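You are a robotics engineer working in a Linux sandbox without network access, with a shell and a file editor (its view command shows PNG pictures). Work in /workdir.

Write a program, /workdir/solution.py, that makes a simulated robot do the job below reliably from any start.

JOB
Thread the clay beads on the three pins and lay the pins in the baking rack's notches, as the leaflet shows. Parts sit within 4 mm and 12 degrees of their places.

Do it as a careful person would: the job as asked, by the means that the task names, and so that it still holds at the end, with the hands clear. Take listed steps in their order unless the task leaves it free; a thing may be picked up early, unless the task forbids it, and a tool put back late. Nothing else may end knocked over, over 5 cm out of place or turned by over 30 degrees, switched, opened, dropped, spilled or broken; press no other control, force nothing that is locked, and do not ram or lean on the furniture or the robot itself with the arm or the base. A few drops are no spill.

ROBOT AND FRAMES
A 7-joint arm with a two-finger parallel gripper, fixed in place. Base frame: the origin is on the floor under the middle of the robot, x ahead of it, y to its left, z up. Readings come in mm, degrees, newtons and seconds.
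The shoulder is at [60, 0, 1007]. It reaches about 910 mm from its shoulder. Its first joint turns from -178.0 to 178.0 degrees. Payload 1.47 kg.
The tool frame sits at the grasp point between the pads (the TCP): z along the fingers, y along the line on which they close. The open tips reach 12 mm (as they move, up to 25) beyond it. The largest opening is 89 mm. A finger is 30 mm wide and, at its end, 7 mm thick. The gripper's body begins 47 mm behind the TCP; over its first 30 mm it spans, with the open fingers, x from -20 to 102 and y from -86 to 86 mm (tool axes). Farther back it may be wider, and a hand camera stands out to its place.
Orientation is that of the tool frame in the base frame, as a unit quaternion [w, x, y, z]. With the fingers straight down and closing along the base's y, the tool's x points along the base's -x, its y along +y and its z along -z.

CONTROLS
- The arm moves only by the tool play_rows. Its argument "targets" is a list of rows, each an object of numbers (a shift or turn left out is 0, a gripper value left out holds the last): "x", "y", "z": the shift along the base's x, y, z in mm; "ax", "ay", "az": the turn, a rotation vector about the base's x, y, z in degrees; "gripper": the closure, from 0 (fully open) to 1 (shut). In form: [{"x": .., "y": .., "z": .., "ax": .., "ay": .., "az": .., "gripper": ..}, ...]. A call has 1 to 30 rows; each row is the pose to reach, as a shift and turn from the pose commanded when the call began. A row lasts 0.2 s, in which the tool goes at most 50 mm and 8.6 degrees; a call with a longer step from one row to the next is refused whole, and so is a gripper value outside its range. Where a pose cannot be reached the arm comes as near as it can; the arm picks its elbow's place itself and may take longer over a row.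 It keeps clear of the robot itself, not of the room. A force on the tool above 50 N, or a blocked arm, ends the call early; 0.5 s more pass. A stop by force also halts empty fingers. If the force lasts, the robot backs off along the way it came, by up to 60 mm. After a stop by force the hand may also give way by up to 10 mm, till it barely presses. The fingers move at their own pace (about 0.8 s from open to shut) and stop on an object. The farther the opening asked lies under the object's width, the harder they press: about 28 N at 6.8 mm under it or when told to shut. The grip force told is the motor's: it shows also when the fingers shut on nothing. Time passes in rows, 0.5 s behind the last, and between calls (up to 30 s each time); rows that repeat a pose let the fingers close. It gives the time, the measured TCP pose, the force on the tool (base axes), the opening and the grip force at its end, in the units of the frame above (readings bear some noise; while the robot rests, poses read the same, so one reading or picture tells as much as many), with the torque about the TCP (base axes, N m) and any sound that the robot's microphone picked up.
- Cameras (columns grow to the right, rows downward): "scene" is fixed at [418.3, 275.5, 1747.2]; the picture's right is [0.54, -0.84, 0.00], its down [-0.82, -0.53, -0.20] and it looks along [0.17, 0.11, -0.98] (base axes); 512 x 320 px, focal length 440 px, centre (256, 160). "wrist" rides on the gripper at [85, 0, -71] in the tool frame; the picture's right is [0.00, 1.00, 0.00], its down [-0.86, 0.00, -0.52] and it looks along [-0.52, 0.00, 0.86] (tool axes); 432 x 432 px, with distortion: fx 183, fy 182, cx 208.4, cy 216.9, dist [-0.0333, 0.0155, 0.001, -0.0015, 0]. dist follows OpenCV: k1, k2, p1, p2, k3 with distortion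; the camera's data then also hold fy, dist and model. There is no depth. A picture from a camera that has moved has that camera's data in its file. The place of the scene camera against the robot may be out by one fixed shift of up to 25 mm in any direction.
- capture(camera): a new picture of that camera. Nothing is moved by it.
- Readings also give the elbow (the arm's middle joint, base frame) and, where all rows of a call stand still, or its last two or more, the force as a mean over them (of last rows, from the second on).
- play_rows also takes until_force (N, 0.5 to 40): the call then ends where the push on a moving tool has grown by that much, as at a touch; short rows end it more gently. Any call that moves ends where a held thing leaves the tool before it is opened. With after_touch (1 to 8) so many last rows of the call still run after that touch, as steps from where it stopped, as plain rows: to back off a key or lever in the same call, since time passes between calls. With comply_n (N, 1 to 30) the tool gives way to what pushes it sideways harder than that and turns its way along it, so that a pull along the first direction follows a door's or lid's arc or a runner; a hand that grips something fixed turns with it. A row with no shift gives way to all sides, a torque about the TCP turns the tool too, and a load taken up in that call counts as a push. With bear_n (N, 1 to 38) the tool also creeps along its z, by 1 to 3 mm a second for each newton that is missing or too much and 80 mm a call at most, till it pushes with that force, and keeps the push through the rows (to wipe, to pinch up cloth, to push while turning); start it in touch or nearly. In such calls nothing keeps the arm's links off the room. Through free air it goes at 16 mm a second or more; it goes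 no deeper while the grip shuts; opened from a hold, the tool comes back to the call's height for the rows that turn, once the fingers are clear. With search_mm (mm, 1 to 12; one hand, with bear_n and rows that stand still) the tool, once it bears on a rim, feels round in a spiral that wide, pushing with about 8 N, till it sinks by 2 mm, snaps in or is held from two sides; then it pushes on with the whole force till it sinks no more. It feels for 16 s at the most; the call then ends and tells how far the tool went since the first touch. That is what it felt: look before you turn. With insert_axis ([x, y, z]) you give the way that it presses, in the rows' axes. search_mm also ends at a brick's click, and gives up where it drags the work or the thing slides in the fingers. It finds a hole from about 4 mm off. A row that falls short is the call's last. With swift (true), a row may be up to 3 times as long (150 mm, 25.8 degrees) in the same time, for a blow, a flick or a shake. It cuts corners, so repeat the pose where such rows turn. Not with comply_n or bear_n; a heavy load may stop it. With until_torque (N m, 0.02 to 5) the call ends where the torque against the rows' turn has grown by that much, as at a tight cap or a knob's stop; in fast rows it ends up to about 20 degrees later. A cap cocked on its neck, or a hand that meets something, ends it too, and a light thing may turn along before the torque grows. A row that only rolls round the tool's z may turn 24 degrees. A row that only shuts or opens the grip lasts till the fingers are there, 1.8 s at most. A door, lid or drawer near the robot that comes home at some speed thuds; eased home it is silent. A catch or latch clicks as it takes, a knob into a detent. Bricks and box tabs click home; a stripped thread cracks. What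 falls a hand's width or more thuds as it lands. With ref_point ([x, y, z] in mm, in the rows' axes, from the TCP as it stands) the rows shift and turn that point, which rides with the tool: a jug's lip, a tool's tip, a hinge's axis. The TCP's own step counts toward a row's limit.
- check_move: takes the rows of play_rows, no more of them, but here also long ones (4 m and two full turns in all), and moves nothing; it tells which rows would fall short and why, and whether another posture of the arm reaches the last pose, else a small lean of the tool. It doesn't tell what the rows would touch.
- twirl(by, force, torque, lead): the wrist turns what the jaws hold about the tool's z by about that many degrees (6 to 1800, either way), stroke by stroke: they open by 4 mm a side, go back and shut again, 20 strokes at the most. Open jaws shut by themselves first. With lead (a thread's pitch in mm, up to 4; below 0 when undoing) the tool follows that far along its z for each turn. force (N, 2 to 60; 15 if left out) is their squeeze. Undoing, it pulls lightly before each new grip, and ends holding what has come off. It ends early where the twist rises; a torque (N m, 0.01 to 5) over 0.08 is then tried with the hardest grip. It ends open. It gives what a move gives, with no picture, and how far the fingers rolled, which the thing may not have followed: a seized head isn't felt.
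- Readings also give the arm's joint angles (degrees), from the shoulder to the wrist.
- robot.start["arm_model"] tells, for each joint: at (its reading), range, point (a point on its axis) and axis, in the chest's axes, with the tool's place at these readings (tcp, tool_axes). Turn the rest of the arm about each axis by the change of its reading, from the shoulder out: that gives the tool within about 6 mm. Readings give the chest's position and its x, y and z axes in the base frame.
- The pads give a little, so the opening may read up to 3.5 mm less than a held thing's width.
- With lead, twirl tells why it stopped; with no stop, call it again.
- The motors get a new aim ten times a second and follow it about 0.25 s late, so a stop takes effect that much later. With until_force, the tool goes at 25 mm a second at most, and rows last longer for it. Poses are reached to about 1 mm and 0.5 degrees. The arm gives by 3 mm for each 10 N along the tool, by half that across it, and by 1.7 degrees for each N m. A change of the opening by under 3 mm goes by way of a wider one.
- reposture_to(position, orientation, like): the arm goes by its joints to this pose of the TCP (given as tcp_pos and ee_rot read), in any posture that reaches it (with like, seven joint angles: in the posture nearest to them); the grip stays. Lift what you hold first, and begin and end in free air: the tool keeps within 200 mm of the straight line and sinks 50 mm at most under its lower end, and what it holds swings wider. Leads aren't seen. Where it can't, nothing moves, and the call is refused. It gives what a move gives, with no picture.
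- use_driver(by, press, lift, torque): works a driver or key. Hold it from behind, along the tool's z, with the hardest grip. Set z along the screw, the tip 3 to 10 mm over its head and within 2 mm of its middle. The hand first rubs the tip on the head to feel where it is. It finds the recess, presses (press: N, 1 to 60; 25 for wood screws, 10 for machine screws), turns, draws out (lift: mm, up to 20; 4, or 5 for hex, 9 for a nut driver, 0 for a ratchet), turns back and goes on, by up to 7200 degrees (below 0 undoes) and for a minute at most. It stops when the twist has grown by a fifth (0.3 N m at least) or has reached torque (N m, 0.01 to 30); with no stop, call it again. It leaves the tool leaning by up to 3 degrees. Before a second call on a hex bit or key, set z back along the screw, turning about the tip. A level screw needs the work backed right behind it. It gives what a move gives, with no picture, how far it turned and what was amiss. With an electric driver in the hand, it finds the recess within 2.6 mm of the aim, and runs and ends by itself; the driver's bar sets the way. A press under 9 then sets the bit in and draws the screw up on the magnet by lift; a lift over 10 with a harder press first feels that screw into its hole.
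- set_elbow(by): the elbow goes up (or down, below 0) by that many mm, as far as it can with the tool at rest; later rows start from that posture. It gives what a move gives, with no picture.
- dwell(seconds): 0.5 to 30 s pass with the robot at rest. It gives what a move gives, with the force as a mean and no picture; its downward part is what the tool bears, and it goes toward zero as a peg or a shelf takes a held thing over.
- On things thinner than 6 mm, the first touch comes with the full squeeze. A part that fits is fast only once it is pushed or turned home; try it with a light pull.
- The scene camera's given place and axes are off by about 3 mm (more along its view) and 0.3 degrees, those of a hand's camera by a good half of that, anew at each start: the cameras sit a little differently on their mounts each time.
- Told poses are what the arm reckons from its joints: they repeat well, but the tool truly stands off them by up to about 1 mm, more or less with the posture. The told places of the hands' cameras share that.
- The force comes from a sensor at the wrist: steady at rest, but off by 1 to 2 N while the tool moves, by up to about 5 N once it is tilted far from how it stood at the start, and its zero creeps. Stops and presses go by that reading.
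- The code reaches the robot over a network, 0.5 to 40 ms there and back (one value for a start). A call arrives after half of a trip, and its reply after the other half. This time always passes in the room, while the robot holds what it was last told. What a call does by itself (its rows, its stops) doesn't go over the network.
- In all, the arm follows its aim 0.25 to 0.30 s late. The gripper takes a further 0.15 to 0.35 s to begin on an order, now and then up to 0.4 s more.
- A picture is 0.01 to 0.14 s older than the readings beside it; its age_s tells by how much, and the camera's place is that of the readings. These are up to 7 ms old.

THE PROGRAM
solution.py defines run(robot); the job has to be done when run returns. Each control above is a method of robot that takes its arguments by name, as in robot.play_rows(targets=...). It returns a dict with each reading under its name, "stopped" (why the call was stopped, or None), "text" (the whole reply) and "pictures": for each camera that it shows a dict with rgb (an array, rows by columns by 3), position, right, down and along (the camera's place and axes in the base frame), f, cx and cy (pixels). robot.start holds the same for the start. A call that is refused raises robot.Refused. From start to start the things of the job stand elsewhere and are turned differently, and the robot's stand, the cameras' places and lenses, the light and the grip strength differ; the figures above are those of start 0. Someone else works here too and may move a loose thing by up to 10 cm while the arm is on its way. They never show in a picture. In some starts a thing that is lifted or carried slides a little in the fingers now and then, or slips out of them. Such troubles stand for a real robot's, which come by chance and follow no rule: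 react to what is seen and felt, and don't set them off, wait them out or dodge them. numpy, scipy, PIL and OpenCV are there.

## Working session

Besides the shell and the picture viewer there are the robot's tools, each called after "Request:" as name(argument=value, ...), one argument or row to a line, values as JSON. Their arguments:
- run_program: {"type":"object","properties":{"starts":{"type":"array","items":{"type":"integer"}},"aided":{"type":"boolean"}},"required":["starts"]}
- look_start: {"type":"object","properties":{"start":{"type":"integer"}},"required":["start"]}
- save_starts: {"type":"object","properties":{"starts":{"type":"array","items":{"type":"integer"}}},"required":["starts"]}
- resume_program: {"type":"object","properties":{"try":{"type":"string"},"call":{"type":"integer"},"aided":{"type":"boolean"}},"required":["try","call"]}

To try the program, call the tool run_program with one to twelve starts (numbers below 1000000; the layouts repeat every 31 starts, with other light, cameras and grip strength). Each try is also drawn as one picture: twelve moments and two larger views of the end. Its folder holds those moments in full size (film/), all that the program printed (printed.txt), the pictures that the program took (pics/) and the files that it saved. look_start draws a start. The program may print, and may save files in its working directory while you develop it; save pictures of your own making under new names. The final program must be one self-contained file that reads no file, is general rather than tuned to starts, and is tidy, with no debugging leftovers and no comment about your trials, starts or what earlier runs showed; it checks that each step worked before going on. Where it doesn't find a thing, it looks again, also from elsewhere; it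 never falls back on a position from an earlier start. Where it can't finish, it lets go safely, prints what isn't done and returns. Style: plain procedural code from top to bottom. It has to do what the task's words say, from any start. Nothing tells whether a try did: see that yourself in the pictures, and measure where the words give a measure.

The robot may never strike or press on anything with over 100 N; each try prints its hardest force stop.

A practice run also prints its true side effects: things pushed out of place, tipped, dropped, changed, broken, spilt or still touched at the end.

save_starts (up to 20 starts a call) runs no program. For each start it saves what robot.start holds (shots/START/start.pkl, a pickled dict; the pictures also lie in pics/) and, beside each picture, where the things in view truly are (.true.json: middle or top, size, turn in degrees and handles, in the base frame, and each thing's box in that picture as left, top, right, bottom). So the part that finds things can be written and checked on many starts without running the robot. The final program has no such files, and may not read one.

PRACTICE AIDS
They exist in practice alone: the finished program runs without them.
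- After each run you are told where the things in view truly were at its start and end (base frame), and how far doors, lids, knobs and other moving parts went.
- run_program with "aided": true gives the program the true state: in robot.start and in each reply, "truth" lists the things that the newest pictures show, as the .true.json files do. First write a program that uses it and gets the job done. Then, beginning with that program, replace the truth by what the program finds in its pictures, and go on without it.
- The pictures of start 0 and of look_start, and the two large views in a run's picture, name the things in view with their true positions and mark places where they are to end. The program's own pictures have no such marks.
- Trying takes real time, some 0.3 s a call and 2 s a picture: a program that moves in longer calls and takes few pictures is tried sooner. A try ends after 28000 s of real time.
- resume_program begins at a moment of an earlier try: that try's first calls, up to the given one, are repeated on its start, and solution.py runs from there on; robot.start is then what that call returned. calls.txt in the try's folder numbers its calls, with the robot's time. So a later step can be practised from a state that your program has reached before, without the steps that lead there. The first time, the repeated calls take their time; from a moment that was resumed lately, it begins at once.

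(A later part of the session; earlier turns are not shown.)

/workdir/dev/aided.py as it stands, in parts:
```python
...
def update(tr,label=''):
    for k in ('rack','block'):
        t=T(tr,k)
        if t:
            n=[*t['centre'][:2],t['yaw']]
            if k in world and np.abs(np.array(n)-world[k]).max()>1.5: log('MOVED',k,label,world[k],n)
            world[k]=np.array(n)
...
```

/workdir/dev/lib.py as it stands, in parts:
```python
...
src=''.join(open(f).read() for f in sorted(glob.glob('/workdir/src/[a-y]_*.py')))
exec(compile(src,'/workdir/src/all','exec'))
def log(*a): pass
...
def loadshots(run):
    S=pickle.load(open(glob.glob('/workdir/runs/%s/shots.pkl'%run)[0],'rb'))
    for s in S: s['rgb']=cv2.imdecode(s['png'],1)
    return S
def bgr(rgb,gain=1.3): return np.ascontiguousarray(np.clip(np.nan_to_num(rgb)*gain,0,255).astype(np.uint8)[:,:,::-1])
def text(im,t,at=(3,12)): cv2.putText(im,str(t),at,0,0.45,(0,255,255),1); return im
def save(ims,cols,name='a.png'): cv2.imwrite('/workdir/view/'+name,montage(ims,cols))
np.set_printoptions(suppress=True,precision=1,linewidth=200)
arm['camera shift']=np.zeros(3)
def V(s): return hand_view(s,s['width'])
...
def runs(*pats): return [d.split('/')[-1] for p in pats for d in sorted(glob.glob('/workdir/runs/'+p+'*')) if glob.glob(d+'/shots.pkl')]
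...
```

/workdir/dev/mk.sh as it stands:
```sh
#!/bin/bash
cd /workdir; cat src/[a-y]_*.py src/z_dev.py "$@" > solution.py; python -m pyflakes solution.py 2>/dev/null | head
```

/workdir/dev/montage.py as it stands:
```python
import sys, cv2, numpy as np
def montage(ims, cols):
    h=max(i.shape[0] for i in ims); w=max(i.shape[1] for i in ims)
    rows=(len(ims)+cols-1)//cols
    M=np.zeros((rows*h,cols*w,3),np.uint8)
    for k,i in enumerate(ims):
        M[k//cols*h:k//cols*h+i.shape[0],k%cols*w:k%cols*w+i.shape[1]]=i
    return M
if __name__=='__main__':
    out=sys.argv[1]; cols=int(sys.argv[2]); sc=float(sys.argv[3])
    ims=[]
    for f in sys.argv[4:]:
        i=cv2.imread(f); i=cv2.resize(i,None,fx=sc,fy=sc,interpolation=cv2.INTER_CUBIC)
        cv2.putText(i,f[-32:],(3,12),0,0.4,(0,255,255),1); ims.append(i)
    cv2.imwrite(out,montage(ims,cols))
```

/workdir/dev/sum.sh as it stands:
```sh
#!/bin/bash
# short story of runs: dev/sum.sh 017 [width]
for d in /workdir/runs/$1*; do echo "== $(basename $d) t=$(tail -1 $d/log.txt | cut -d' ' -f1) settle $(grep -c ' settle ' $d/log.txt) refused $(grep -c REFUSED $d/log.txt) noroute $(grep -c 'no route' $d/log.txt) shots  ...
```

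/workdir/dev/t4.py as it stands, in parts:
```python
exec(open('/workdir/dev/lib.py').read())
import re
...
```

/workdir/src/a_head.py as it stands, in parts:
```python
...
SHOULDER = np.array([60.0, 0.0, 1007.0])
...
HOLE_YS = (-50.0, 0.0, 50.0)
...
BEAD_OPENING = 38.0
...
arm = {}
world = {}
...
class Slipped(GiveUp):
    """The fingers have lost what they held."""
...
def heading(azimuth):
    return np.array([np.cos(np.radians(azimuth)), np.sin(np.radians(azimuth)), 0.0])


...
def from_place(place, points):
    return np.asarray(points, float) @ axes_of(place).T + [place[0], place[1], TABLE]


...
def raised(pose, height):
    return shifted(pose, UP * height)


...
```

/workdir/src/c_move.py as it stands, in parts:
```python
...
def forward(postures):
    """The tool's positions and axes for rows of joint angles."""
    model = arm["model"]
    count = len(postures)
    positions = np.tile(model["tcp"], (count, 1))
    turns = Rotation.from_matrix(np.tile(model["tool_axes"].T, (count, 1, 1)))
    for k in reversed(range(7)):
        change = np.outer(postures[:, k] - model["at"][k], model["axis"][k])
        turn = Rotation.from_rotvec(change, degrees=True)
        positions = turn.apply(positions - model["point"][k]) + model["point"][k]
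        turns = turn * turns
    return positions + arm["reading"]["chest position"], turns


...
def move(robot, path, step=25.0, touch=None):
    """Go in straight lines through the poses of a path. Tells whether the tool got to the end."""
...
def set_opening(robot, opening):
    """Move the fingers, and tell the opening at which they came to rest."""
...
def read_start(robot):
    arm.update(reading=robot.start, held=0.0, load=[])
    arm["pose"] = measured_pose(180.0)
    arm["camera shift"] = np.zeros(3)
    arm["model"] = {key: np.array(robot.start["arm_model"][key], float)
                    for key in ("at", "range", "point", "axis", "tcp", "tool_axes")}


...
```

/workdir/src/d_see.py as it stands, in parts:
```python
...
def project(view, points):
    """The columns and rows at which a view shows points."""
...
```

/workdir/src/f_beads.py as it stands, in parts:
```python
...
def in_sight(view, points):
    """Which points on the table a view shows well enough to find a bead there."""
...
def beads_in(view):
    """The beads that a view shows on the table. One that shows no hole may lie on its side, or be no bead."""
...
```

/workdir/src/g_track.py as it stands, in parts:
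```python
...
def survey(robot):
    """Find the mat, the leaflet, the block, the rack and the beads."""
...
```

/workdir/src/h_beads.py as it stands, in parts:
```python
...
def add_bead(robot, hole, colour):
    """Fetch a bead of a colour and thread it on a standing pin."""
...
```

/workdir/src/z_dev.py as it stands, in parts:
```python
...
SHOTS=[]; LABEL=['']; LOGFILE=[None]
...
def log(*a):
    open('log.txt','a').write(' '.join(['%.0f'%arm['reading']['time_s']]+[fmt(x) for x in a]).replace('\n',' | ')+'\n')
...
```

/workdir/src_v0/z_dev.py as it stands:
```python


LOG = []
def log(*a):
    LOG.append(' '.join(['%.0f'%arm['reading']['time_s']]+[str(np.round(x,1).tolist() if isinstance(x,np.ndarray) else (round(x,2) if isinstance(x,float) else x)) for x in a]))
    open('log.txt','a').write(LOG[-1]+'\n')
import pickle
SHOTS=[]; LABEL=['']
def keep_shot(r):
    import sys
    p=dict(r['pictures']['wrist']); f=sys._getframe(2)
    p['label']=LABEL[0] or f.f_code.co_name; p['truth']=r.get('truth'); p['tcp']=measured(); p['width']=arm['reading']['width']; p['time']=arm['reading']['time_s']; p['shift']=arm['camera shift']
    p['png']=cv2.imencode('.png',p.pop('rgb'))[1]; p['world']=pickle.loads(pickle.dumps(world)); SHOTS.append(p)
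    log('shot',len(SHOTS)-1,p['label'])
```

```bash
cd /workdir && tail -14 runs/030_start1/log.txt | cut -c1-250; tail -1 runs/030_start1/log.txt | tail -c 200; for r in 019_start22 020_start14 020_start19; do grep -B14 SLIPPED runs/$r/log.txt | grep -E "wire|still" | cut -c1-200; done; echo; grep -E "wire|still block" runs/030_start5/log.txt | tail -8
```

```text
135 still block [-1.0, -0.4, 0.3] 0.31 err [1.2, -0.3, 0.4]
135 wire [-0.2, 0.1, 0.0] 0.24 err [0.7, 0.5, 0.0] tilt 0
137 grip 20.00 20.40 0.00 [-0.7, 0.3, 1.1]
137 leg [-3.0, -11.0, 0.0, 138.0, -61.0, 39.0, 97.0]
138 at [534.9, -110.2, 980.0, -54.5, 45.0, 0.0] [0.3, 0.7, 0.2, 0.0, -0.0, 0.0] [-3.0, -11.0, -0.0, 138.0, -61.0, 39.0, 97.0] [-0.7, 0.2, 1.3] 20.40 
138 leg [-9.0, 7.0, -0.0, 146.0, -31.0, -18.0, 48.0]
140 at [587.8, -5.5, 888.8, -17.4, 39.3, 18.9] [-0.1, -0.2, 0.2, -0.1, -0.1, 0.0] [-5.0, 7.0, -5.0, 145.0, -34.0, -17.0, 52.0] [-0.9, -0.8, 1.6] 20.40 
140 leg [-14.0, 26.0, -0.0, 154.0, -0.0, -74.0, 0.0]
142 at [558.1, -128.9, 916.9, -14.5, 75.0, 0.0] [-0.0, 0.2, 0.1, 0.1, -0.2, 0.2] [-14.0, 25.0, -1.0, 154.0, -0.0, -74.0, 0.0] [-1.0, -0.4, 2.6] 20.40 
142 reached [606.5, -141.4, 891.9, -14.5, 75.0, 0.0] 30.61
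145 at [606.5, -141.4, 891.9, -14.5, 75.0, 0.0] [0.2, -0.6, -0.2, -0.1, 0.2, -0.1] [-14.0, 34.0, -1.0, 142.0, 0.0, -72.0, 0.0] [-1.1, -0.2, 2.1] 20.40 
146 grip 0.00 3.60 25.10 [-1.2, -0.3, 2.4]
148 at [606.5, -141.4, 916.9, -14.5, 75.0, 0.0] [-0.4, -0.0, 0.0, -0.1, 0.2, -0.1] [-14.0, 29.0, -1.0, 144.0, 0.0, -68.0, 0.0] [-1.1, -0.2, 2.3] 0.00 
148 CRASH Traceback (most recent call last): |   File "solution.py", line 1645, in run |     move(robot,[raised(pose,h),shifted(pose,UP*h+side*heading(rng.uniform(0,360)))],step=12.0) |     ~~~~^^^^^^^^^^^^^^^^^^^^^^^^^^^^^^^^^^^^^^^^^^^^^^^^^^^^^^^^
        ~~~~~~~^^^^^^^^^^^^^^^^^ |   File "solution.py", line 350, in arrived |     raise Slipped("the fingers have lost what they held") | <run_path>.Slipped: the fingers have lost what they held | 
131 still block [-0.0, -0.1, 0.4] 0.26 err [-0.0, -0.2, 0.0]
133 still block [0.5, -0.2, 0.2] 0.46 err [-0.0, -0.2, 0.0]
133 wire [-0.2, 0.6, 0.0] 0.25 err [0.2, -0.5, 0.0] tilt 0
324 still block [0.1, 0.9, 0.1] 0.45 err [-0.9, -0.4, -0.3]
328 still block [0.2, 0.7, -0.2] 0.66 err [-0.9, -0.4, -0.3]
328 wire [-0.4, 0.4, 0.0] 0.32 err [-0.9, 0.6, 0.0] tilt 0
152 still block [0.1, -0.3, -0.0] 0.48 err [-0.5, 0.6, -0.1]
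152 wire [0.1, -0.9, 0.0] 0.13 err [-0.2, -0.4, 0.0] tilt 0

122 still block [1.0, 0.2, 0.2] 0.44 err [2.2, -1.9, -0.3]
122 wire [-1.9, 0.5, 0.0] 0.25 err [0.7, -0.8, 0.0] tilt 0
135 still block [0.1, 0.4, 0.0] 0.25 err [2.5, -1.4, -0.1]
138 still block [0.4, -0.5, 0.0] 0.40 err [2.5, -1.4, -0.1]
138 wire [-2.4, 0.4, 0.0] 0.36 err [1.1, -1.2, 0.0] tilt 0
163 still block [-0.9, 0.8, -0.1] 0.26 err [3.3, -1.7, -0.1]
165 still block [-0.6, -0.3, 0.0] 0.40 err [3.3, -1.7, -0.1]
165 wire [-1.9, 0.3, 0.0] 0.37 err [1.5, -0.3, 0.0] tilt 0
```

```bash
cd /workdir
cat > dev/x_drop2.py <<'E'

real_fetch=fetch_bead; FAULT=[None]
def fetch_bead(robot,colour,last):
    lean=real_fetch(robot,colour,last)
    f,FAULT[0]=FAULT[0],None
    if f and f[0]=='drop':
        move(robot,[raised(arm['pose'],f[1])]); set_opening(robot,BEAD_OPENING); log('DROP',colour,f[1]); raise Slipped('test')
    if f and f[0]=='block':
        world['block']=world['block']+f[1]; log('DROP block belief',f[1])
    return lean
def run(robot):
    read_start(robot); world.clear(); world.update(beads=[], laid=[], standing={hole: [] for hole in HOLE_YS})
    try:
        survey(robot)
        rng=np.random.default_rng(int(abs(world['rack'][0])*10))
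        colours=[['orange','purple','blue'],['yellow','green','purple'],['green','blue','orange']][rng.integers(3)]
        hole = min(world["standing"], key=lambda y: np.linalg.norm(from_place(world["block"], [0, y, 0]) - SHOULDER))
        for colour,f in zip(colours,[('drop',rng.uniform(-30,10)),('block',np.r_[heading(rng.uniform(0,360))[:2]*rng.uniform(30,90),rng.uniform(-20,20)]),('drop',rng.uniform(30,100))]):
            FAULT[0]=f
            add_bead(robot, hole, colour)
            log('DROP recovered')
    except Exception: log('CRASH',traceback.format_exc()[-200:])
    finally: pickle.dump(SHOTS,open('shots.pkl','wb'))
E
dev/mk.sh dev/x_drop2.py; sed -i 's/JUDGE|BUMPED/JUDGE|DROP|BUMPED/' dev/sum.sh
```

```text
(no output)
```

Request:
run_program(
  starts=[0,4,8,12,17,20],
  aided=true,
)

```text
start 0: the program ran to its end; ended at 204 s after 153 calls; force stops 0; side effects: none; picture: runs/031_start0/film.png
truly, at the start (base frame, mm): steel baking rack middle [431.0, 343.0, 763.0], turned -163.0 degrees; baking pin middle [384.0, 568.0, 818.0], turned -66.0 degrees; red clay bead middle [581.0, 268.0, 750.0], turned -149.0 degrees; white clay bead middle [698.0, 221.0, 750.0], turned 45.0 degrees; red clay bead middle [619.0, 455.0, 750.0], turned -33.0 degrees; baking pin middle [430.0, 588.0, 818.0], turned -66.0 degrees; blue clay bead middle [635.0, 396.0, 750.0], turned 122.0 degrees; yellow clay bead middle [586.0, 191.0, 750.0], turned 166.0 degrees; green clay bead middle [569.0, 449.0, 750.0], turned -55.0 degrees; baking pin middle [476.0, 608.0, 818.0], turned -66.0 degrees; orange clay bead middle [701.0, 168.0, 750.0], turned -60.0 degrees; purple clay bead middle [733.0, 201.0, 750.0], turned 62.0 degrees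; white clay bead middle [523.0, 432.0, 750.0], turned 93.0 degrees
truly, at the end (base frame, mm): steel baking rack middle [431.0, 343.0, 763.0], turned -163.0 degrees; baking pin middle [385.0, 568.0, 818.0], turned -66.0 degrees; red clay bead middle [581.0, 268.0, 750.0], turned -149.0 degrees; white clay bead middle [698.0, 221.0, 750.0], turned 45.0 degrees; red clay bead middle [619.0, 455.0, 750.0], turned -33.0 degrees; baking pin middle [430.0, 588.0, 818.0], turned -66.0 degrees; blue clay bead middle [668.0, 210.0, 750.0], turned 1.0 degrees; yellow clay bead middle [586.0, 191.0, 750.0], turned 166.0 degrees; green clay bead middle [569.0, 449.0, 750.0], turned -55.0 degrees; baking pin middle [476.0, 608.0, 818.0], turned -66.0 degrees; orange clay bead middle [385.0, 568.0, 809.0], turned -45.0 degrees; purple clay bead middle [385.0, 568.0, 829.0], turned 105.0 degrees; white clay bead middle [523.0, 432.0, 750.0], turned 93.0 degrees; drilled pin block middle [430.0, 588.0, 754.0], turned -66.0 degrees; dark green clay log middle [235.0, 671.0, 760.0], turned -65.0 degrees; medium red clay log middle [331.0, 695.0, 760.0], turned 85.0 degrees
The orange bead slipped out of the fingers.
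The blue bead slipped out of the fingers.

start 4: the program ran to its end; ended at 101 s after 86 calls; force stops 0; side effects: none; picture: runs/031_start4/film.png
truly, at the start (base frame, mm): steel baking rack middle [632.0, -218.0, 763.0], turned -21.0 degrees; baking pin middle [566.0, 9.0, 818.0], turned -93.0 degrees; red clay bead middle [593.0, -65.0, 750.0], turned 28.0 degrees; white clay bead middle [414.0, -131.0, 750.0], turned -133.0 degrees; red clay bead middle [679.0, -407.0, 750.0], turned 90.0 degrees; baking pin middle [616.0, 6.0, 818.0], turned -93.0 degrees; blue clay bead middle [477.0, -233.0, 750.0], turned 148.0 degrees; yellow clay bead middle [466.0, -99.0, 750.0], turned 144.0 degrees; green clay bead middle [744.0, -237.0, 750.0], turned 73.0 degrees; baking pin middle [666.0, 4.0, 818.0], turned -93.0 degrees; orange clay bead middle [613.0, -400.0, 750.0], turned 14.0 degrees; purple clay bead middle [558.0, -441.0, 750.0], turned 56.0 degrees; white clay bead middle [461.0, -432.0, 750.0], turned -142.0 degrees; drilled pin block middle [616.0, 6.0, 754.0], turned -93.0 degrees; dark green clay log middle [541.0, 209.0, 760.0], turned -110.0 degrees; medium red clay log middle [625.0, 158.0, 760.0], turned 40.0 degrees
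truly, at the end (base frame, mm): steel baking rack middle [632.0, -218.0, 763.0], turned -21.0 degrees; baking pin middle [566.0, 9.0, 818.0], turned -93.0 degrees; red clay bead middle [593.0, -65.0, 750.0], turned 28.0 degrees; white clay bead middle [414.0, -131.0, 750.0], turned -133.0 degrees; red clay bead middle [679.0, -407.0, 750.0], turned 90.0 degrees; baking pin middle [616.0, 6.0, 818.0], turned -93.0 degrees; blue clay bead middle [477.0, -233.0, 750.0], turned 148.0 degrees; yellow clay bead middle [466.0, -99.0, 750.0], turned 144.0 degrees; green clay bead middle [744.0, -237.0, 750.0], turned 73.0 degrees; baking pin middle [666.0, 4.0, 818.0], turned -93.0 degrees; orange clay bead middle [580.0, -417.0, 750.0], turned 6.0 degrees; purple clay bead middle [557.0, -442.0, 750.0], turned 55.0 degrees; white clay bead middle [461.0, -432.0, 750.0], turned -142.0 degrees; drilled pin block middle [616.0, 6.0, 754.0], turned -93.0 degrees; dark green clay log middle [541.0, 209.0, 760.0], turned -110.0 degrees; medium red clay log middle [625.0, 158.0, 760.0], turned 40.0 degrees
The orange bead slipped out of the fingers.

start 8: the program ran to its end; ended at 110 s after 85 calls; force stops 0; side effects: none; picture: runs/031_start8/film.png
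truly, at the start (base frame, mm): steel baking rack middle [685.0, -131.0, 763.0], turned -77.0 degrees; baking pin middle [615.0, 2.0, 818.0], turned -64.0 degrees; red clay bead middle [629.0, -279.0, 750.0], turned -46.0 degrees; white clay bead middle [611.0, -340.0, 750.0], turned 152.0 degrees; red clay bead middle [805.0, -341.0, 750.0], turned 101.0 degrees; baking pin middle [660.0, 24.0, 818.0], turned -64.0 degrees; blue clay bead middle [698.0, -438.0, 750.0], turned 19.0 degrees; yellow clay bead middle [679.0, -290.0, 750.0], turned -84.0 degrees; green clay bead middle [600.0, -226.0, 750.0], turned -174.0 degrees; baking pin middle [705.0, 45.0, 818.0], turned -64.0 degrees; orange clay bead middle [730.0, -230.0, 750.0], turned 22.0 degrees; purple clay bead middle [493.0, -261.0, 750.0], turned -67.0 degrees; white clay bead middle [490.0, -178.0, 750.0], turned 132.0 degrees; dark green clay log middle [591.0, 259.0, 760.0], turned -110.0 degrees; drilled pin block middle [660.0, 24.0, 754.0], turned -64.0 degrees; medium red clay log middle [675.0, 208.0, 760.0], turned 40.0 degrees
truly, at the end (base frame, mm): steel baking rack middle [685.0, -131.0, 763.0], turned -77.0 degrees; baking pin middle [615.0, 2.0, 818.0], turned -64.0 degrees; red clay bead middle [629.0, -279.0, 750.0], turned -46.0 degrees; white clay bead middle [603.0, -345.0, 750.0], turned 148.0 degrees; red clay bead middle [805.0, -341.0, 750.0], turned 101.0 degrees; baking pin middle [660.0, 24.0, 818.0], turned -64.0 degrees; blue clay bead middle [698.0, -438.0, 750.0], turned 19.0 degrees; yellow clay bead middle [630.0, -334.0, 750.0], turned -56.0 degrees; green clay bead middle [600.0, -226.0, 750.0], turned -174.0 degrees; baking pin middle [705.0, 45.0, 818.0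], turned -64.0 degrees; orange clay bead middle [730.0, -230.0, 750.0], turned 22.0 degrees; purple clay bead middle [493.0, -261.0, 750.0], turned -67.0 degrees; white clay bead middle [490.0, -178.0, 750.0], turned 132.0 degrees; drilled pin block middle [660.0, 24.0, 754.0], turned -64.0 degrees
The yellow bead slipped out of the fingers.

start 12: the program ran to its end; ended at 206 s after 156 calls; force stops 0; side effects: none; picture: runs/031_start12/film.png
truly, at the start (base frame, mm): steel baking rack middle [494.0, -123.0, 763.0], turned 165.0 degrees; baking pin middle [667.0, -104.0, 818.0], turned -89.0 degrees; red clay bead middle [611.0, -201.0, 750.0], turned -106.0 degrees; white clay bead middle [631.0, -271.0, 750.0], turned 180.0 degrees; red clay bead middle [735.0, -362.0, 750.0], turned -89.0 degrees; baking pin middle [717.0, -103.0, 818.0], turned -89.0 degrees; blue clay bead middle [527.0, -414.0, 750.0], turned 102.0 degrees; yellow clay bead middle [774.0, -213.0, 750.0], turned 175.0 degrees; green clay bead middle [618.0, -405.0, 750.0], turned -123.0 degrees; baking pin middle [767.0, -102.0, 818.0], turned -89.0 degrees; orange clay bead middle [475.0, -470.0, 750.0], turned 0.0 degrees; purple clay bead middle [438.0, -298.0, 750.0], turned 113.0 degrees; white clay bead middle [538.0, -536.0, 750.0], turned 174.0 degrees; dark green clay log middle [591.0, 159.0, 760.0], turned -110.0 degrees; small red clay log middle [563.0, 258.0, 760.0], turned -35.0 degrees; medium red clay log middle [675.0, 108.0, 760.0], turned 40.0 degrees
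truly, at the end (base frame, mm): steel baking rack middle [494.0, -123.0, 763.0], turned 165.0 degrees; baking pin middle [667.0, -104.0, 818.0], turned -89.0 degrees; red clay bead middle [611.0, -201.0, 750.0], turned -106.0 degrees; white clay bead middle [631.0, -271.0, 750.0], turned 180.0 degrees; red clay bead middle [735.0, -362.0, 750.0], turned -89.0 degrees; baking pin middle [717.0, -103.0, 818.0], turned -89.0 degrees; blue clay bead middle [701.0, -255.0, 750.0], turned -161.0 degrees; yellow clay bead middle [774.0, -213.0, 750.0], turned 175.0 degrees; green clay bead middle [624.0, -407.0, 750.0], turned -132.0 degrees; baking pin middle [767.0, -102.0, 818.0], turned -89.0 degrees; orange clay bead middle [668.0, -104.0, 809.0], turned -59.0 degrees; purple clay bead middle [668.0, -104.0, 829.0], turned 98.0 degrees; white clay bead middle [538.0, -536.0, 750.0], turned 174.0 degrees; dark green clay log middle [591.0, 159.0, 760.0], turned -110.0 degrees; medium red clay log middle [675.0, 108.0, 760.0], turned 40.0 degrees; drilled pin block middle [717.0, -103.0, 754.0], turned -89.0 degrees
The orange bead slipped out of the fingers.
The blue bead slipped out of the fingers.

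start 17: the program ran to its end; ended at 100 s after 84 calls; force stops 0; side effects: none; picture: runs/031_start17/film.png
truly, at the start (base frame, mm): steel baking rack middle [623.0, -230.0, 763.0], turned -97.0 degrees; baking pin middle [626.0, -15.0, 818.0], turned -71.0 degrees; red clay bead middle [410.0, -349.0, 750.0], turned 58.0 degrees; white clay bead middle [563.0, -407.0, 750.0], turned 52.0 degrees; red clay bead middle [446.0, -145.0, 750.0], turned -158.0 degrees; baking pin middle [673.0, 2.0, 818.0], turned -71.0 degrees; blue clay bead middle [628.0, -122.0, 750.0], turned -165.0 degrees; yellow clay bead middle [500.0, -170.0, 750.0], turned -144.0 degrees; green clay bead middle [670.0, -370.0, 750.0], turned -124.0 degrees; baking pin middle [721.0, 18.0, 818.0], turned -71.0 degrees; orange clay bead middle [528.0, -109.0, 750.0], turned 17.0 degrees; purple clay bead middle [611.0, -356.0, 750.0], turned -7.0 degrees; white clay bead middle [641.0, -433.0, 750.0], turned 35.0 degrees; drilled pin block middle [673.0, 2.0, 754.0], turned -71.0 degrees; medium red clay log middle [625.0, 158.0, 760.0], turned 40.0 degrees; dark green clay log middle [541.0, 209.0, 760.0], turned -110.0 degrees
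truly, at the end (base frame, mm): steel baking rack middle [623.0, -230.0, 763.0], turned -97.0 degrees; baking pin middle [626.0, -15.0, 818.0], turned -71.0 degrees; red clay bead middle [410.0, -349.0, 750.0], turned 58.0 degrees; white clay bead middle [563.0, -407.0, 750.0], turned 52.0 degrees; red clay bead middle [446.0, -145.0, 750.0], turned -158.0 degrees; baking pin middle [673.0, 2.0, 818.0], turned -71.0 degrees; blue clay bead middle [628.0, -122.0, 750.0], turned -165.0 degrees; yellow clay bead middle [500.0, -170.0, 750.0], turned -144.0 degrees; green clay bead middle [670.0, -370.0, 750.0], turned -124.0 degrees; baking pin middle [721.0, 18.0, 818.0], turned -71.0 degrees; orange clay bead middle [530.0, -63.0, 750.0], turned -2.0 degrees; purple clay bead middle [611.0, -356.0, 750.0], turned -7.0 degrees; white clay bead middle [641.0, -433.0, 750.0], turned 35.0 degrees; dark green clay log middle [541.0, 209.0, 760.0], turned -110.0 degrees; medium red clay log middle [625.0, 158.0, 760.0], turned 40.0 degrees; small red clay log middle [512.0, 308.0, 760.0], turned -35.0 degrees
The orange bead slipped out of the fingers.

start 20: the program ran to its end; ended at 109 s after 87 calls; force stops 0; side effects: none; picture: runs/031_start20/film.png
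truly, at the start (base frame, mm): steel baking rack middle [662.0, 6.0, 763.0], turned -70.0 degrees; baking pin middle [554.0, 147.0, 818.0], turned -81.0 degrees; red clay bead middle [691.0, 266.0, 750.0], turned 102.0 degrees; white clay bead middle [721.0, -158.0, 750.0], turned -85.0 degrees; red clay bead middle [599.0, -231.0, 750.0], turned -60.0 degrees; baking pin middle [604.0, 155.0, 818.0], turned -81.0 degrees; blue clay bead middle [671.0, -199.0, 750.0], turned -71.0 degrees; yellow clay bead middle [425.0, -34.0, 750.0], turned 148.0 degrees; green clay bead middle [557.0, -114.0, 750.0], turned 57.0 degrees; baking pin middle [653.0, 163.0, 818.0], turned -81.0 degrees; orange clay bead middle [665.0, -277.0, 750.0], turned -101.0 degrees; purple clay bead middle [561.0, -168.0, 750.0], turned -173.0 degrees; white clay bead middle [464.0, 143.0, 750.0], turned -36.0 degrees; drilled pin block middle [604.0, 155.0, 754.0], turned -81.0 degrees
truly, at the end (base frame, mm): steel baking rack middle [662.0, 6.0, 763.0], turned -70.0 degrees; baking pin middle [554.0, 147.0, 818.0], turned -81.0 degrees; red clay bead middle [691.0, 266.0, 750.0], turned 102.0 degrees; white clay bead middle [721.0, -158.0, 750.0], turned -85.0 degrees; red clay bead middle [599.0, -231.0, 750.0], turned -60.0 degrees; baking pin middle [604.0, 155.0, 818.0], turned -81.0 degrees; blue clay bead middle [671.0, -199.0, 750.0], turned -71.0 degrees; yellow clay bead middle [425.0, -34.0, 750.0], turned 148.0 degrees; green clay bead middle [621.0, -84.0, 750.0], turned 134.0 degrees; baking pin middle [653.0, 163.0, 818.0], turned -81.0 degrees; orange clay bead middle [665.0, -277.0, 750.0], turned -101.0 degrees; purple clay bead middle [561.0, -168.0, 750.0], turned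 -173.0 degrees; white clay bead middle [464.0, 143.0, 750.0], turned -36.0 degrees; drilled pin block middle [604.0, 155.0, 754.0], turned -81.0 degrees; dark green clay log middle [541.0, 408.0, 760.0], turned -110.0 degrees; medium red clay log middle [625.0, 357.0, 760.0], turned 40.0 degrees
The green bead slipped out of the fingers.
```

```bash
cd /workdir && dev/sum.sh 031 150 22
```

```text
== 031_start0 t=204 settle 3 refused 0 noroute 0 shots 33 slides 0
48 DROP orange -2.70
48 SLIPPED bead time_s: 48.1 | tcp_pos: [694.5, 166.7, 817.5] | ee_rot: [-0.048, 0.916, 0.116, 0.381] | contact_force: [0.8, 0.7, 0.0] | mean force: [
52 SEARCH orange
88 DROP recovered
98 DROP block belief [78.6, 26.4, 7.0]
104 MOVED block [-13.8, 4.9, -4.6] 0.29 err [78.0, 27.3, 7.0]
108 FOUND block [428.8, 589.8, -66.5] err [-1.2, 1.8, -0.5]
127 DROP recovered
143 DROP blue 74.05
143 SLIPPED bead time_s: 142.8 | tcp_pos: [628.6, 392.5, 893.5] | ee_rot: [-0.115, 0.882, 0.278, 0.363] | contact_force: [0.9, 0.5, 0.4] | mean force:
146 SEARCH blue
150 SEARCH blue
154 SEARCH blue
157 SEARCH blue
161 SEARCH blue
165 SEARCH blue
168 SEARCH blue
171 SEARCH blue
176 SEARCH blue
182 SEARCH blue
185 SEARCH blue
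187 SEARCH blue
== 031_start12 t=206 settle 5 refused 2 noroute 0 shots 33 slides 0
47 DROP orange -3.68
47 SLIPPED bead time_s: 46.9 | tcp_pos: [471.1, -462.6, 816.7] | ee_rot: [0.159, 0.842, -0.381, 0.348] | contact_force: [0.0, -0.1, 0.0] | mean force:
51 SEARCH orange
84 DROP recovered
96 DROP block belief [-8.6, 33.4, -12.9]
104 MOVED block [8.2, -33.3, 12.5] 0.39 err ?
108 FOUND block [717.5, -101.2, -88.7] err [0.5, 1.8, 0.3]
126 DROP recovered
140 DROP blue 67.49
140 SLIPPED bead time_s: 140.2 | tcp_pos: [521.3, -408.7, 887.7] | ee_rot: [0.136, 0.865, -0.327, 0.356] | contact_force: [0.1, 0.1, -0.3] | mean forc
144 SEARCH blue
148 SEARCH blue
152 SEARCH blue
156 SEARCH blue
160 SEARCH blue
163 SEARCH blue
168 SEARCH blue
172 SEARCH blue
180 SEARCH blue
183 SEARCH blue
187 SEARCH blue
190 SEARCH blue
== 031_start17 t=100 settle 1 refused 0 noroute 0 shots 23 slides 0
41 DROP orange -3.21
41 SLIPPED bead time_s: 40.8 | tcp_pos: [521.5, -106.8, 817.8] | ee_rot: [0.044, 0.918, -0.104, 0.379] | contact_force: [0.4, -0.1, 0.1] | mean force:
45 SEARCH orange
48 SEARCH orange
51 SEARCH orange
54 SEARCH orange
58 SEARCH orange
62 SEARCH orange
65 SEARCH orange
68 SEARCH orange
75 SEARCH orange
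78 SEARCH orange
83 SEARCH orange
86 SEARCH orange
88 SEARCH orange
91 SEARCH orange
95 SEARCH orange
97 SEARCH orange
100 SEARCH orange
100 CRASH "solution.py", line 1183, in go_over_bead |     raise GiveUp(f"no {colour} bead is to be seen where the hand can get at it") | <run_path>.Gi
== 031_start20 t=109 settle 2 refused 0 noroute 0 shots 23 slides 0
42 DROP green 2.46
42 SLIPPED bead time_s: 42.3 | tcp_pos: [551.5, -111.5, 822.6] | ee_rot: [0.043, 0.919, -0.101, 0.379] | contact_force: [0.1, 0.7, -0.1] | mean force:
46 SEARCH green
50 SEARCH green
53 SEARCH green
56 SEARCH green
60 SEARCH green
64 SEARCH green
68 SEARCH green
72 SEARCH green
78 SEARCH green
83 SEARCH green
88 SEARCH green
91 SEARCH green
95 SEARCH green
100 SEARCH green
103 SEARCH green
106 SEARCH green
109 SEARCH green
109 CRASH  "solution.py", line 1183, in go_over_bead |     raise GiveUp(f"no {colour} bead is to be seen where the hand can get at it") | <run_path>.G
== 031_start4 t=102 settle 2 refused 0 noroute 0 shots 23 slides 0
43 DROP orange -8.32
43 SLIPPED bead time_s: 43.2 | tcp_pos: [606.0, -398.6, 812.4] | ee_rot: [0.117, 0.879, -0.286, 0.363] | contact_force: [0.0, 0.0, -0.2] | mean force:
47 SEARCH orange
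50 SEARCH orange
54 SEARCH orange
58 SEARCH orange
61 SEARCH orange
64 SEARCH orange
68 SEARCH orange
70 SEARCH orange
75 SEARCH orange
81 SEARCH orange
84 SEARCH orange
87 SEARCH orange
90 SEARCH orange
93 SEARCH orange
96 SEARCH orange
99 SEARCH orange
102 SEARCH orange
102 CRASH "solution.py", line 1183, in go_over_bead |     raise GiveUp(f"no {colour} bead is to be seen where the hand can get at it") | <run_path>.Gi
== 031_start8 t=110 settle 2 refused 0 noroute 0 shots 23 slides 0
47 DROP yellow 4.90
47 SLIPPED bead time_s: 47.1 | tcp_pos: [673.6, -287.6, 825.2] | ee_rot: [0.086, 0.902, -0.2, 0.373] | contact_force: [0.1, -0.3, 0.7] | mean force: [
51 SEARCH yellow
54 SEARCH yellow
59 SEARCH yellow
64 SEARCH yellow
68 SEARCH yellow
71 SEARCH yellow
75 SEARCH yellow
78 SEARCH yellow
84 SEARCH yellow
88 SEARCH yellow
91 SEARCH yellow
95 SEARCH yellow
98 SEARCH yellow
101 SEARCH yellow
104 SEARCH yellow
107 SEARCH yellow
110 SEARCH yellow
110 CRASH "solution.py", line 1183, in go_over_bead |     raise GiveUp(f"no {colour} bead is to be seen where the hand can get at it") | <run_path>.Gi
```

```bash
cd /workdir && cat > dev/t5.py <<'E'
exec(open('/workdir/dev/lib.py').read().replace("exec(compile(src,","exec(compile(src.replace('sureness > 0.85','sureness > 0.3').replace('\"sureness\": sureness}','\"sureness\": sureness,\"score\":score,\"hole\":hole}'),"))
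from multiprocessing import Pool
def job(r):
    S=loadshots(r); out=[]; crops=[]
    for i,s in enumerate(S):
        if 'block' not in s['world'] or 'rack' not in s['world'] or not s['label'].startswith(('go_over_bead','fetch_bead','survey')): continue
        world.clear(); world.update(s['world']); arm['camera shift']=s['shift']; v=V(s)
        found=beads_in(v)
        lying=[t for t in s['truth'] if 'clay bead' in t['name'] and 40<t['tilt']<140 and t['centre'][2]<755]
        for t in lying:
            c=np.array(t['centre'])
            if not in_sight(v,c[None])[0]: continue
            m=[b for b in found if np.linalg.norm(b['centre']-c)<12 and b['colour'] in t['name']]
            d=np.linalg.norm(c-v['position'])
            out.append(('L',r,i,t['name'][:3],d,m[0]['score'] if m else 0,m[0]['hole'] if m else 0,np.linalg.norm(m[0]['centre']-c) if m else 0))
            if d<260:
                x,y=project(v,c).astype(int); im=bgr(v['whole'])[max(y-22,0):y+22,max(x-22,0):x+22]
                if im.shape[:2]==(44,44): crops.append(text(cv2.resize(im,None,fx=3,fy=3),'%.2f %.2f'%out[-1][5:7]))
        for b in found:
            if not any(b['colour'] in t['name'] and 'clay bead' in t['name'] and np.linalg.norm(b['centre']-t['centre'])<14 for t in s['truth']):
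                out.append(('F',r,i,b['colour'][:3],np.linalg.norm(b['centre']-v['position']),b['score'],b['hole'],0))
    return out,crops
with Pool(8) as p: R=p.map(job,runs('031','021','028'))
out=sum((a for a,b in R),[]); save(sum((b for a,b in R),[])[:24],8)
for r in runs('031'):
    print(r,' '.join('%s d%.0f %.2f/%.2f e%.0f;'%o[3:] for o in out if o[0]=='L' and o[1]==r))
F=[o for o in out if o[0]=='F']
for c in ('red','ora','yel','gre','blu','pur','whi'):
    f=sorted([o for o in F if o[3]==c],key=lambda o:-o[5]); print(c,len(f),sum(o[5]>0.45 for o in f),sum(o[5]>0.55 for o in f),' '.join('%.2f/%.2f d%.0f'%(o[5],o[6],o[4]) for o in f[:8]))
E
nproc; time python3 dev/t5.py
```

```text
2
031_start0 blu d345 0.52/-0.01 e2; blu d329 0.47/-0.00 e3; blu d301 0.40/-0.04 e1; blu d265 0.53/0.02 e2; blu d223 0.46/-0.01 e2; blu d319 0.00/0.00 e0;
031_start12 blu d378 0.47/-0.06 e2; blu d324 0.43/-0.05 e3; blu d334 0.48/-0.04 e1; blu d378 0.49/-0.05 e3; blu d316 0.56/-0.07 e2; blu d237 0.46/-0.01 e1; blu d245 0.38/-0.06 e1; blu d277 0.53/-0.01 e2;
031_start17 ora d292 0.72/-0.05 e1; ora d295 0.73/-0.05 e2; ora d318 0.78/-0.10 e1; ora d422 0.75/-0.07 e2; ora d272 0.78/-0.08 e0; ora d290 0.77/-0.06 e1; ora d247 0.79/-0.07 e1; ora d224 0.75/-0.09 e1; ora d309 0.36/0.00 e6; ora d309 0.76/-0.06 e2;
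031_start20 gre d298 0.64/0.00 e3; gre d365 0.73/-0.00 e4; gre d301 0.66/0.08 e2; gre d333 0.71/-0.02 e4; gre d277 0.64/-0.02 e3; gre d227 0.76/0.05 e2; gre d243 0.68/-0.04 e2; gre d291 0.69/-0.03 e4;
031_start4 ora d291 0.68/-0.06 e2; ora d305 0.68/-0.03 e2; ora d313 0.66/-0.02 e3; ora d277 0.73/-0.10 e2; ora d267 0.68/-0.07 e1; ora d231 0.71/-0.05 e2;
031_start8 yel d296 0.55/-0.07 e1; yel d302 0.47/-0.11 e1; yel d309 0.64/-0.08 e1; yel d250 0.66/-0.08 e2; yel d251 0.66/-0.04 e1; yel d237 0.69/-0.11 e1;
red 0 0 0 
ora 0 0 0 
yel 0 0 0 
gre 0 0 0 
blu 0 0 0 
pur 0 0 0 
whi 285 195 81 0.97/-0.28 d337 0.89/-0.21 d295 0.87/-0.12 d308 0.85/-0.05 d301 0.84/-0.09 d333 0.84/-0.18 d311 0.82/-0.04 d252 0.81/0.08 d199
real	1m0.308s
user	1m51.023s
sys	0m2.768s
```

View /workdir/view/a.png

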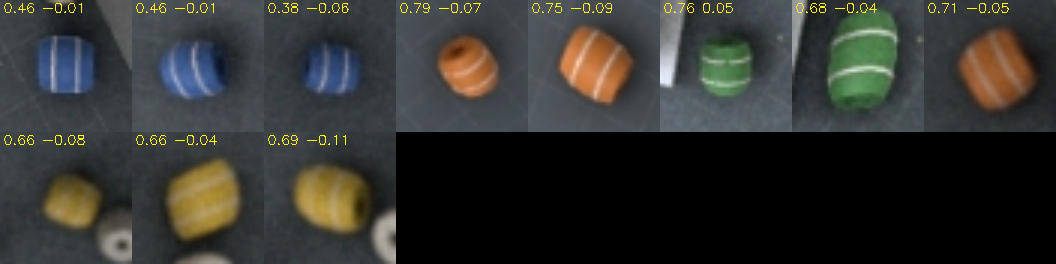

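```bash
cd /workdir && wc -l src/* && cat dev/mk.sh dev/final.py
```

```text
  145 src/a_head.py
  104 src/b_clear.py
  297 src/c_move.py
  220 src/d_see.py
  105 src/e_mat.py
  169 src/f_beads.py
  106 src/g_track.py
  193 src/h_beads.py
  223 src/i_pins.py
   55 src/z_dev.py
 1617 total
#!/bin/bash
cd /workdir; cat src/[a-y]_*.py src/z_dev.py "$@" > solution.py; python -m pyflakes solution.py 2>/dev/null | head
"""Build the final solution.py and lint it."""
import ast,glob,re,builtins,sys
text=''.join(open(f).read() for f in sorted(glob.glob('/workdir/src/[a-y]_*.py')))
text=''.join(l for l in text.splitlines(True) if not l.rstrip().endswith('# DEV'))
text=text.replace('except robot.Refused as refusal:','except robot.Refused:')
text=re.sub(r'\n{4,}','\n\n\n',text).rstrip()+'\n'
open(sys.argv[1] if len(sys.argv)>1 else '/workdir/solution.py','w').write(text)
tree=ast.parse(text)
loads=[n.id for n in ast.walk(tree) if isinstance(n,ast.Name) and isinstance(n.ctx,ast.Load)]
top=set()
for n in tree.body:
    if isinstance(n,(ast.FunctionDef,ast.ClassDef)): top.add(n.name)
    elif isinstance(n,ast.Assign): top|={t.id for x in n.targets for t in ast.walk(x) if isinstance(t,ast.Name)}
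    elif isinstance(n,(ast.Import,ast.ImportFrom)): top|={a.asname or a.name for a in n.names}
print('unused top:',sorted(t for t in top if t not in loads and t!='run'))
for f in tree.body:
    if isinstance(f,ast.FunctionDef):
        st={n.id for n in ast.walk(f) if isinstance(n,ast.Name) and isinstance(n.ctx,ast.Store)}|{a.arg for n in ast.walk(f) if isinstance(n,ast.arguments) for a in n.args}
        st|={n.name for n in ast.walk(f) if isinstance(n,(ast.FunctionDef,ast.ExceptHandler)) and n.name and n is not f}
        ld={n.id for n in ast.walk(f) if isinstance(n,ast.Name) and isinstance(n.ctx,ast.Load)}
        if st-ld-{'_'}: print('unused in',f.name,st-ld-{'_'})
        und=ld-st-top-set(dir(builtins))
        if und: print('UNDEFINED in',f.name,und)
        sh=(st&top)
        if sh: print('shadows in',f.name,sh)
print('lines',text.count('\n'),'long:',[i+1 for i,l in enumerate(text.splitlines()) if len(l)>120])
```

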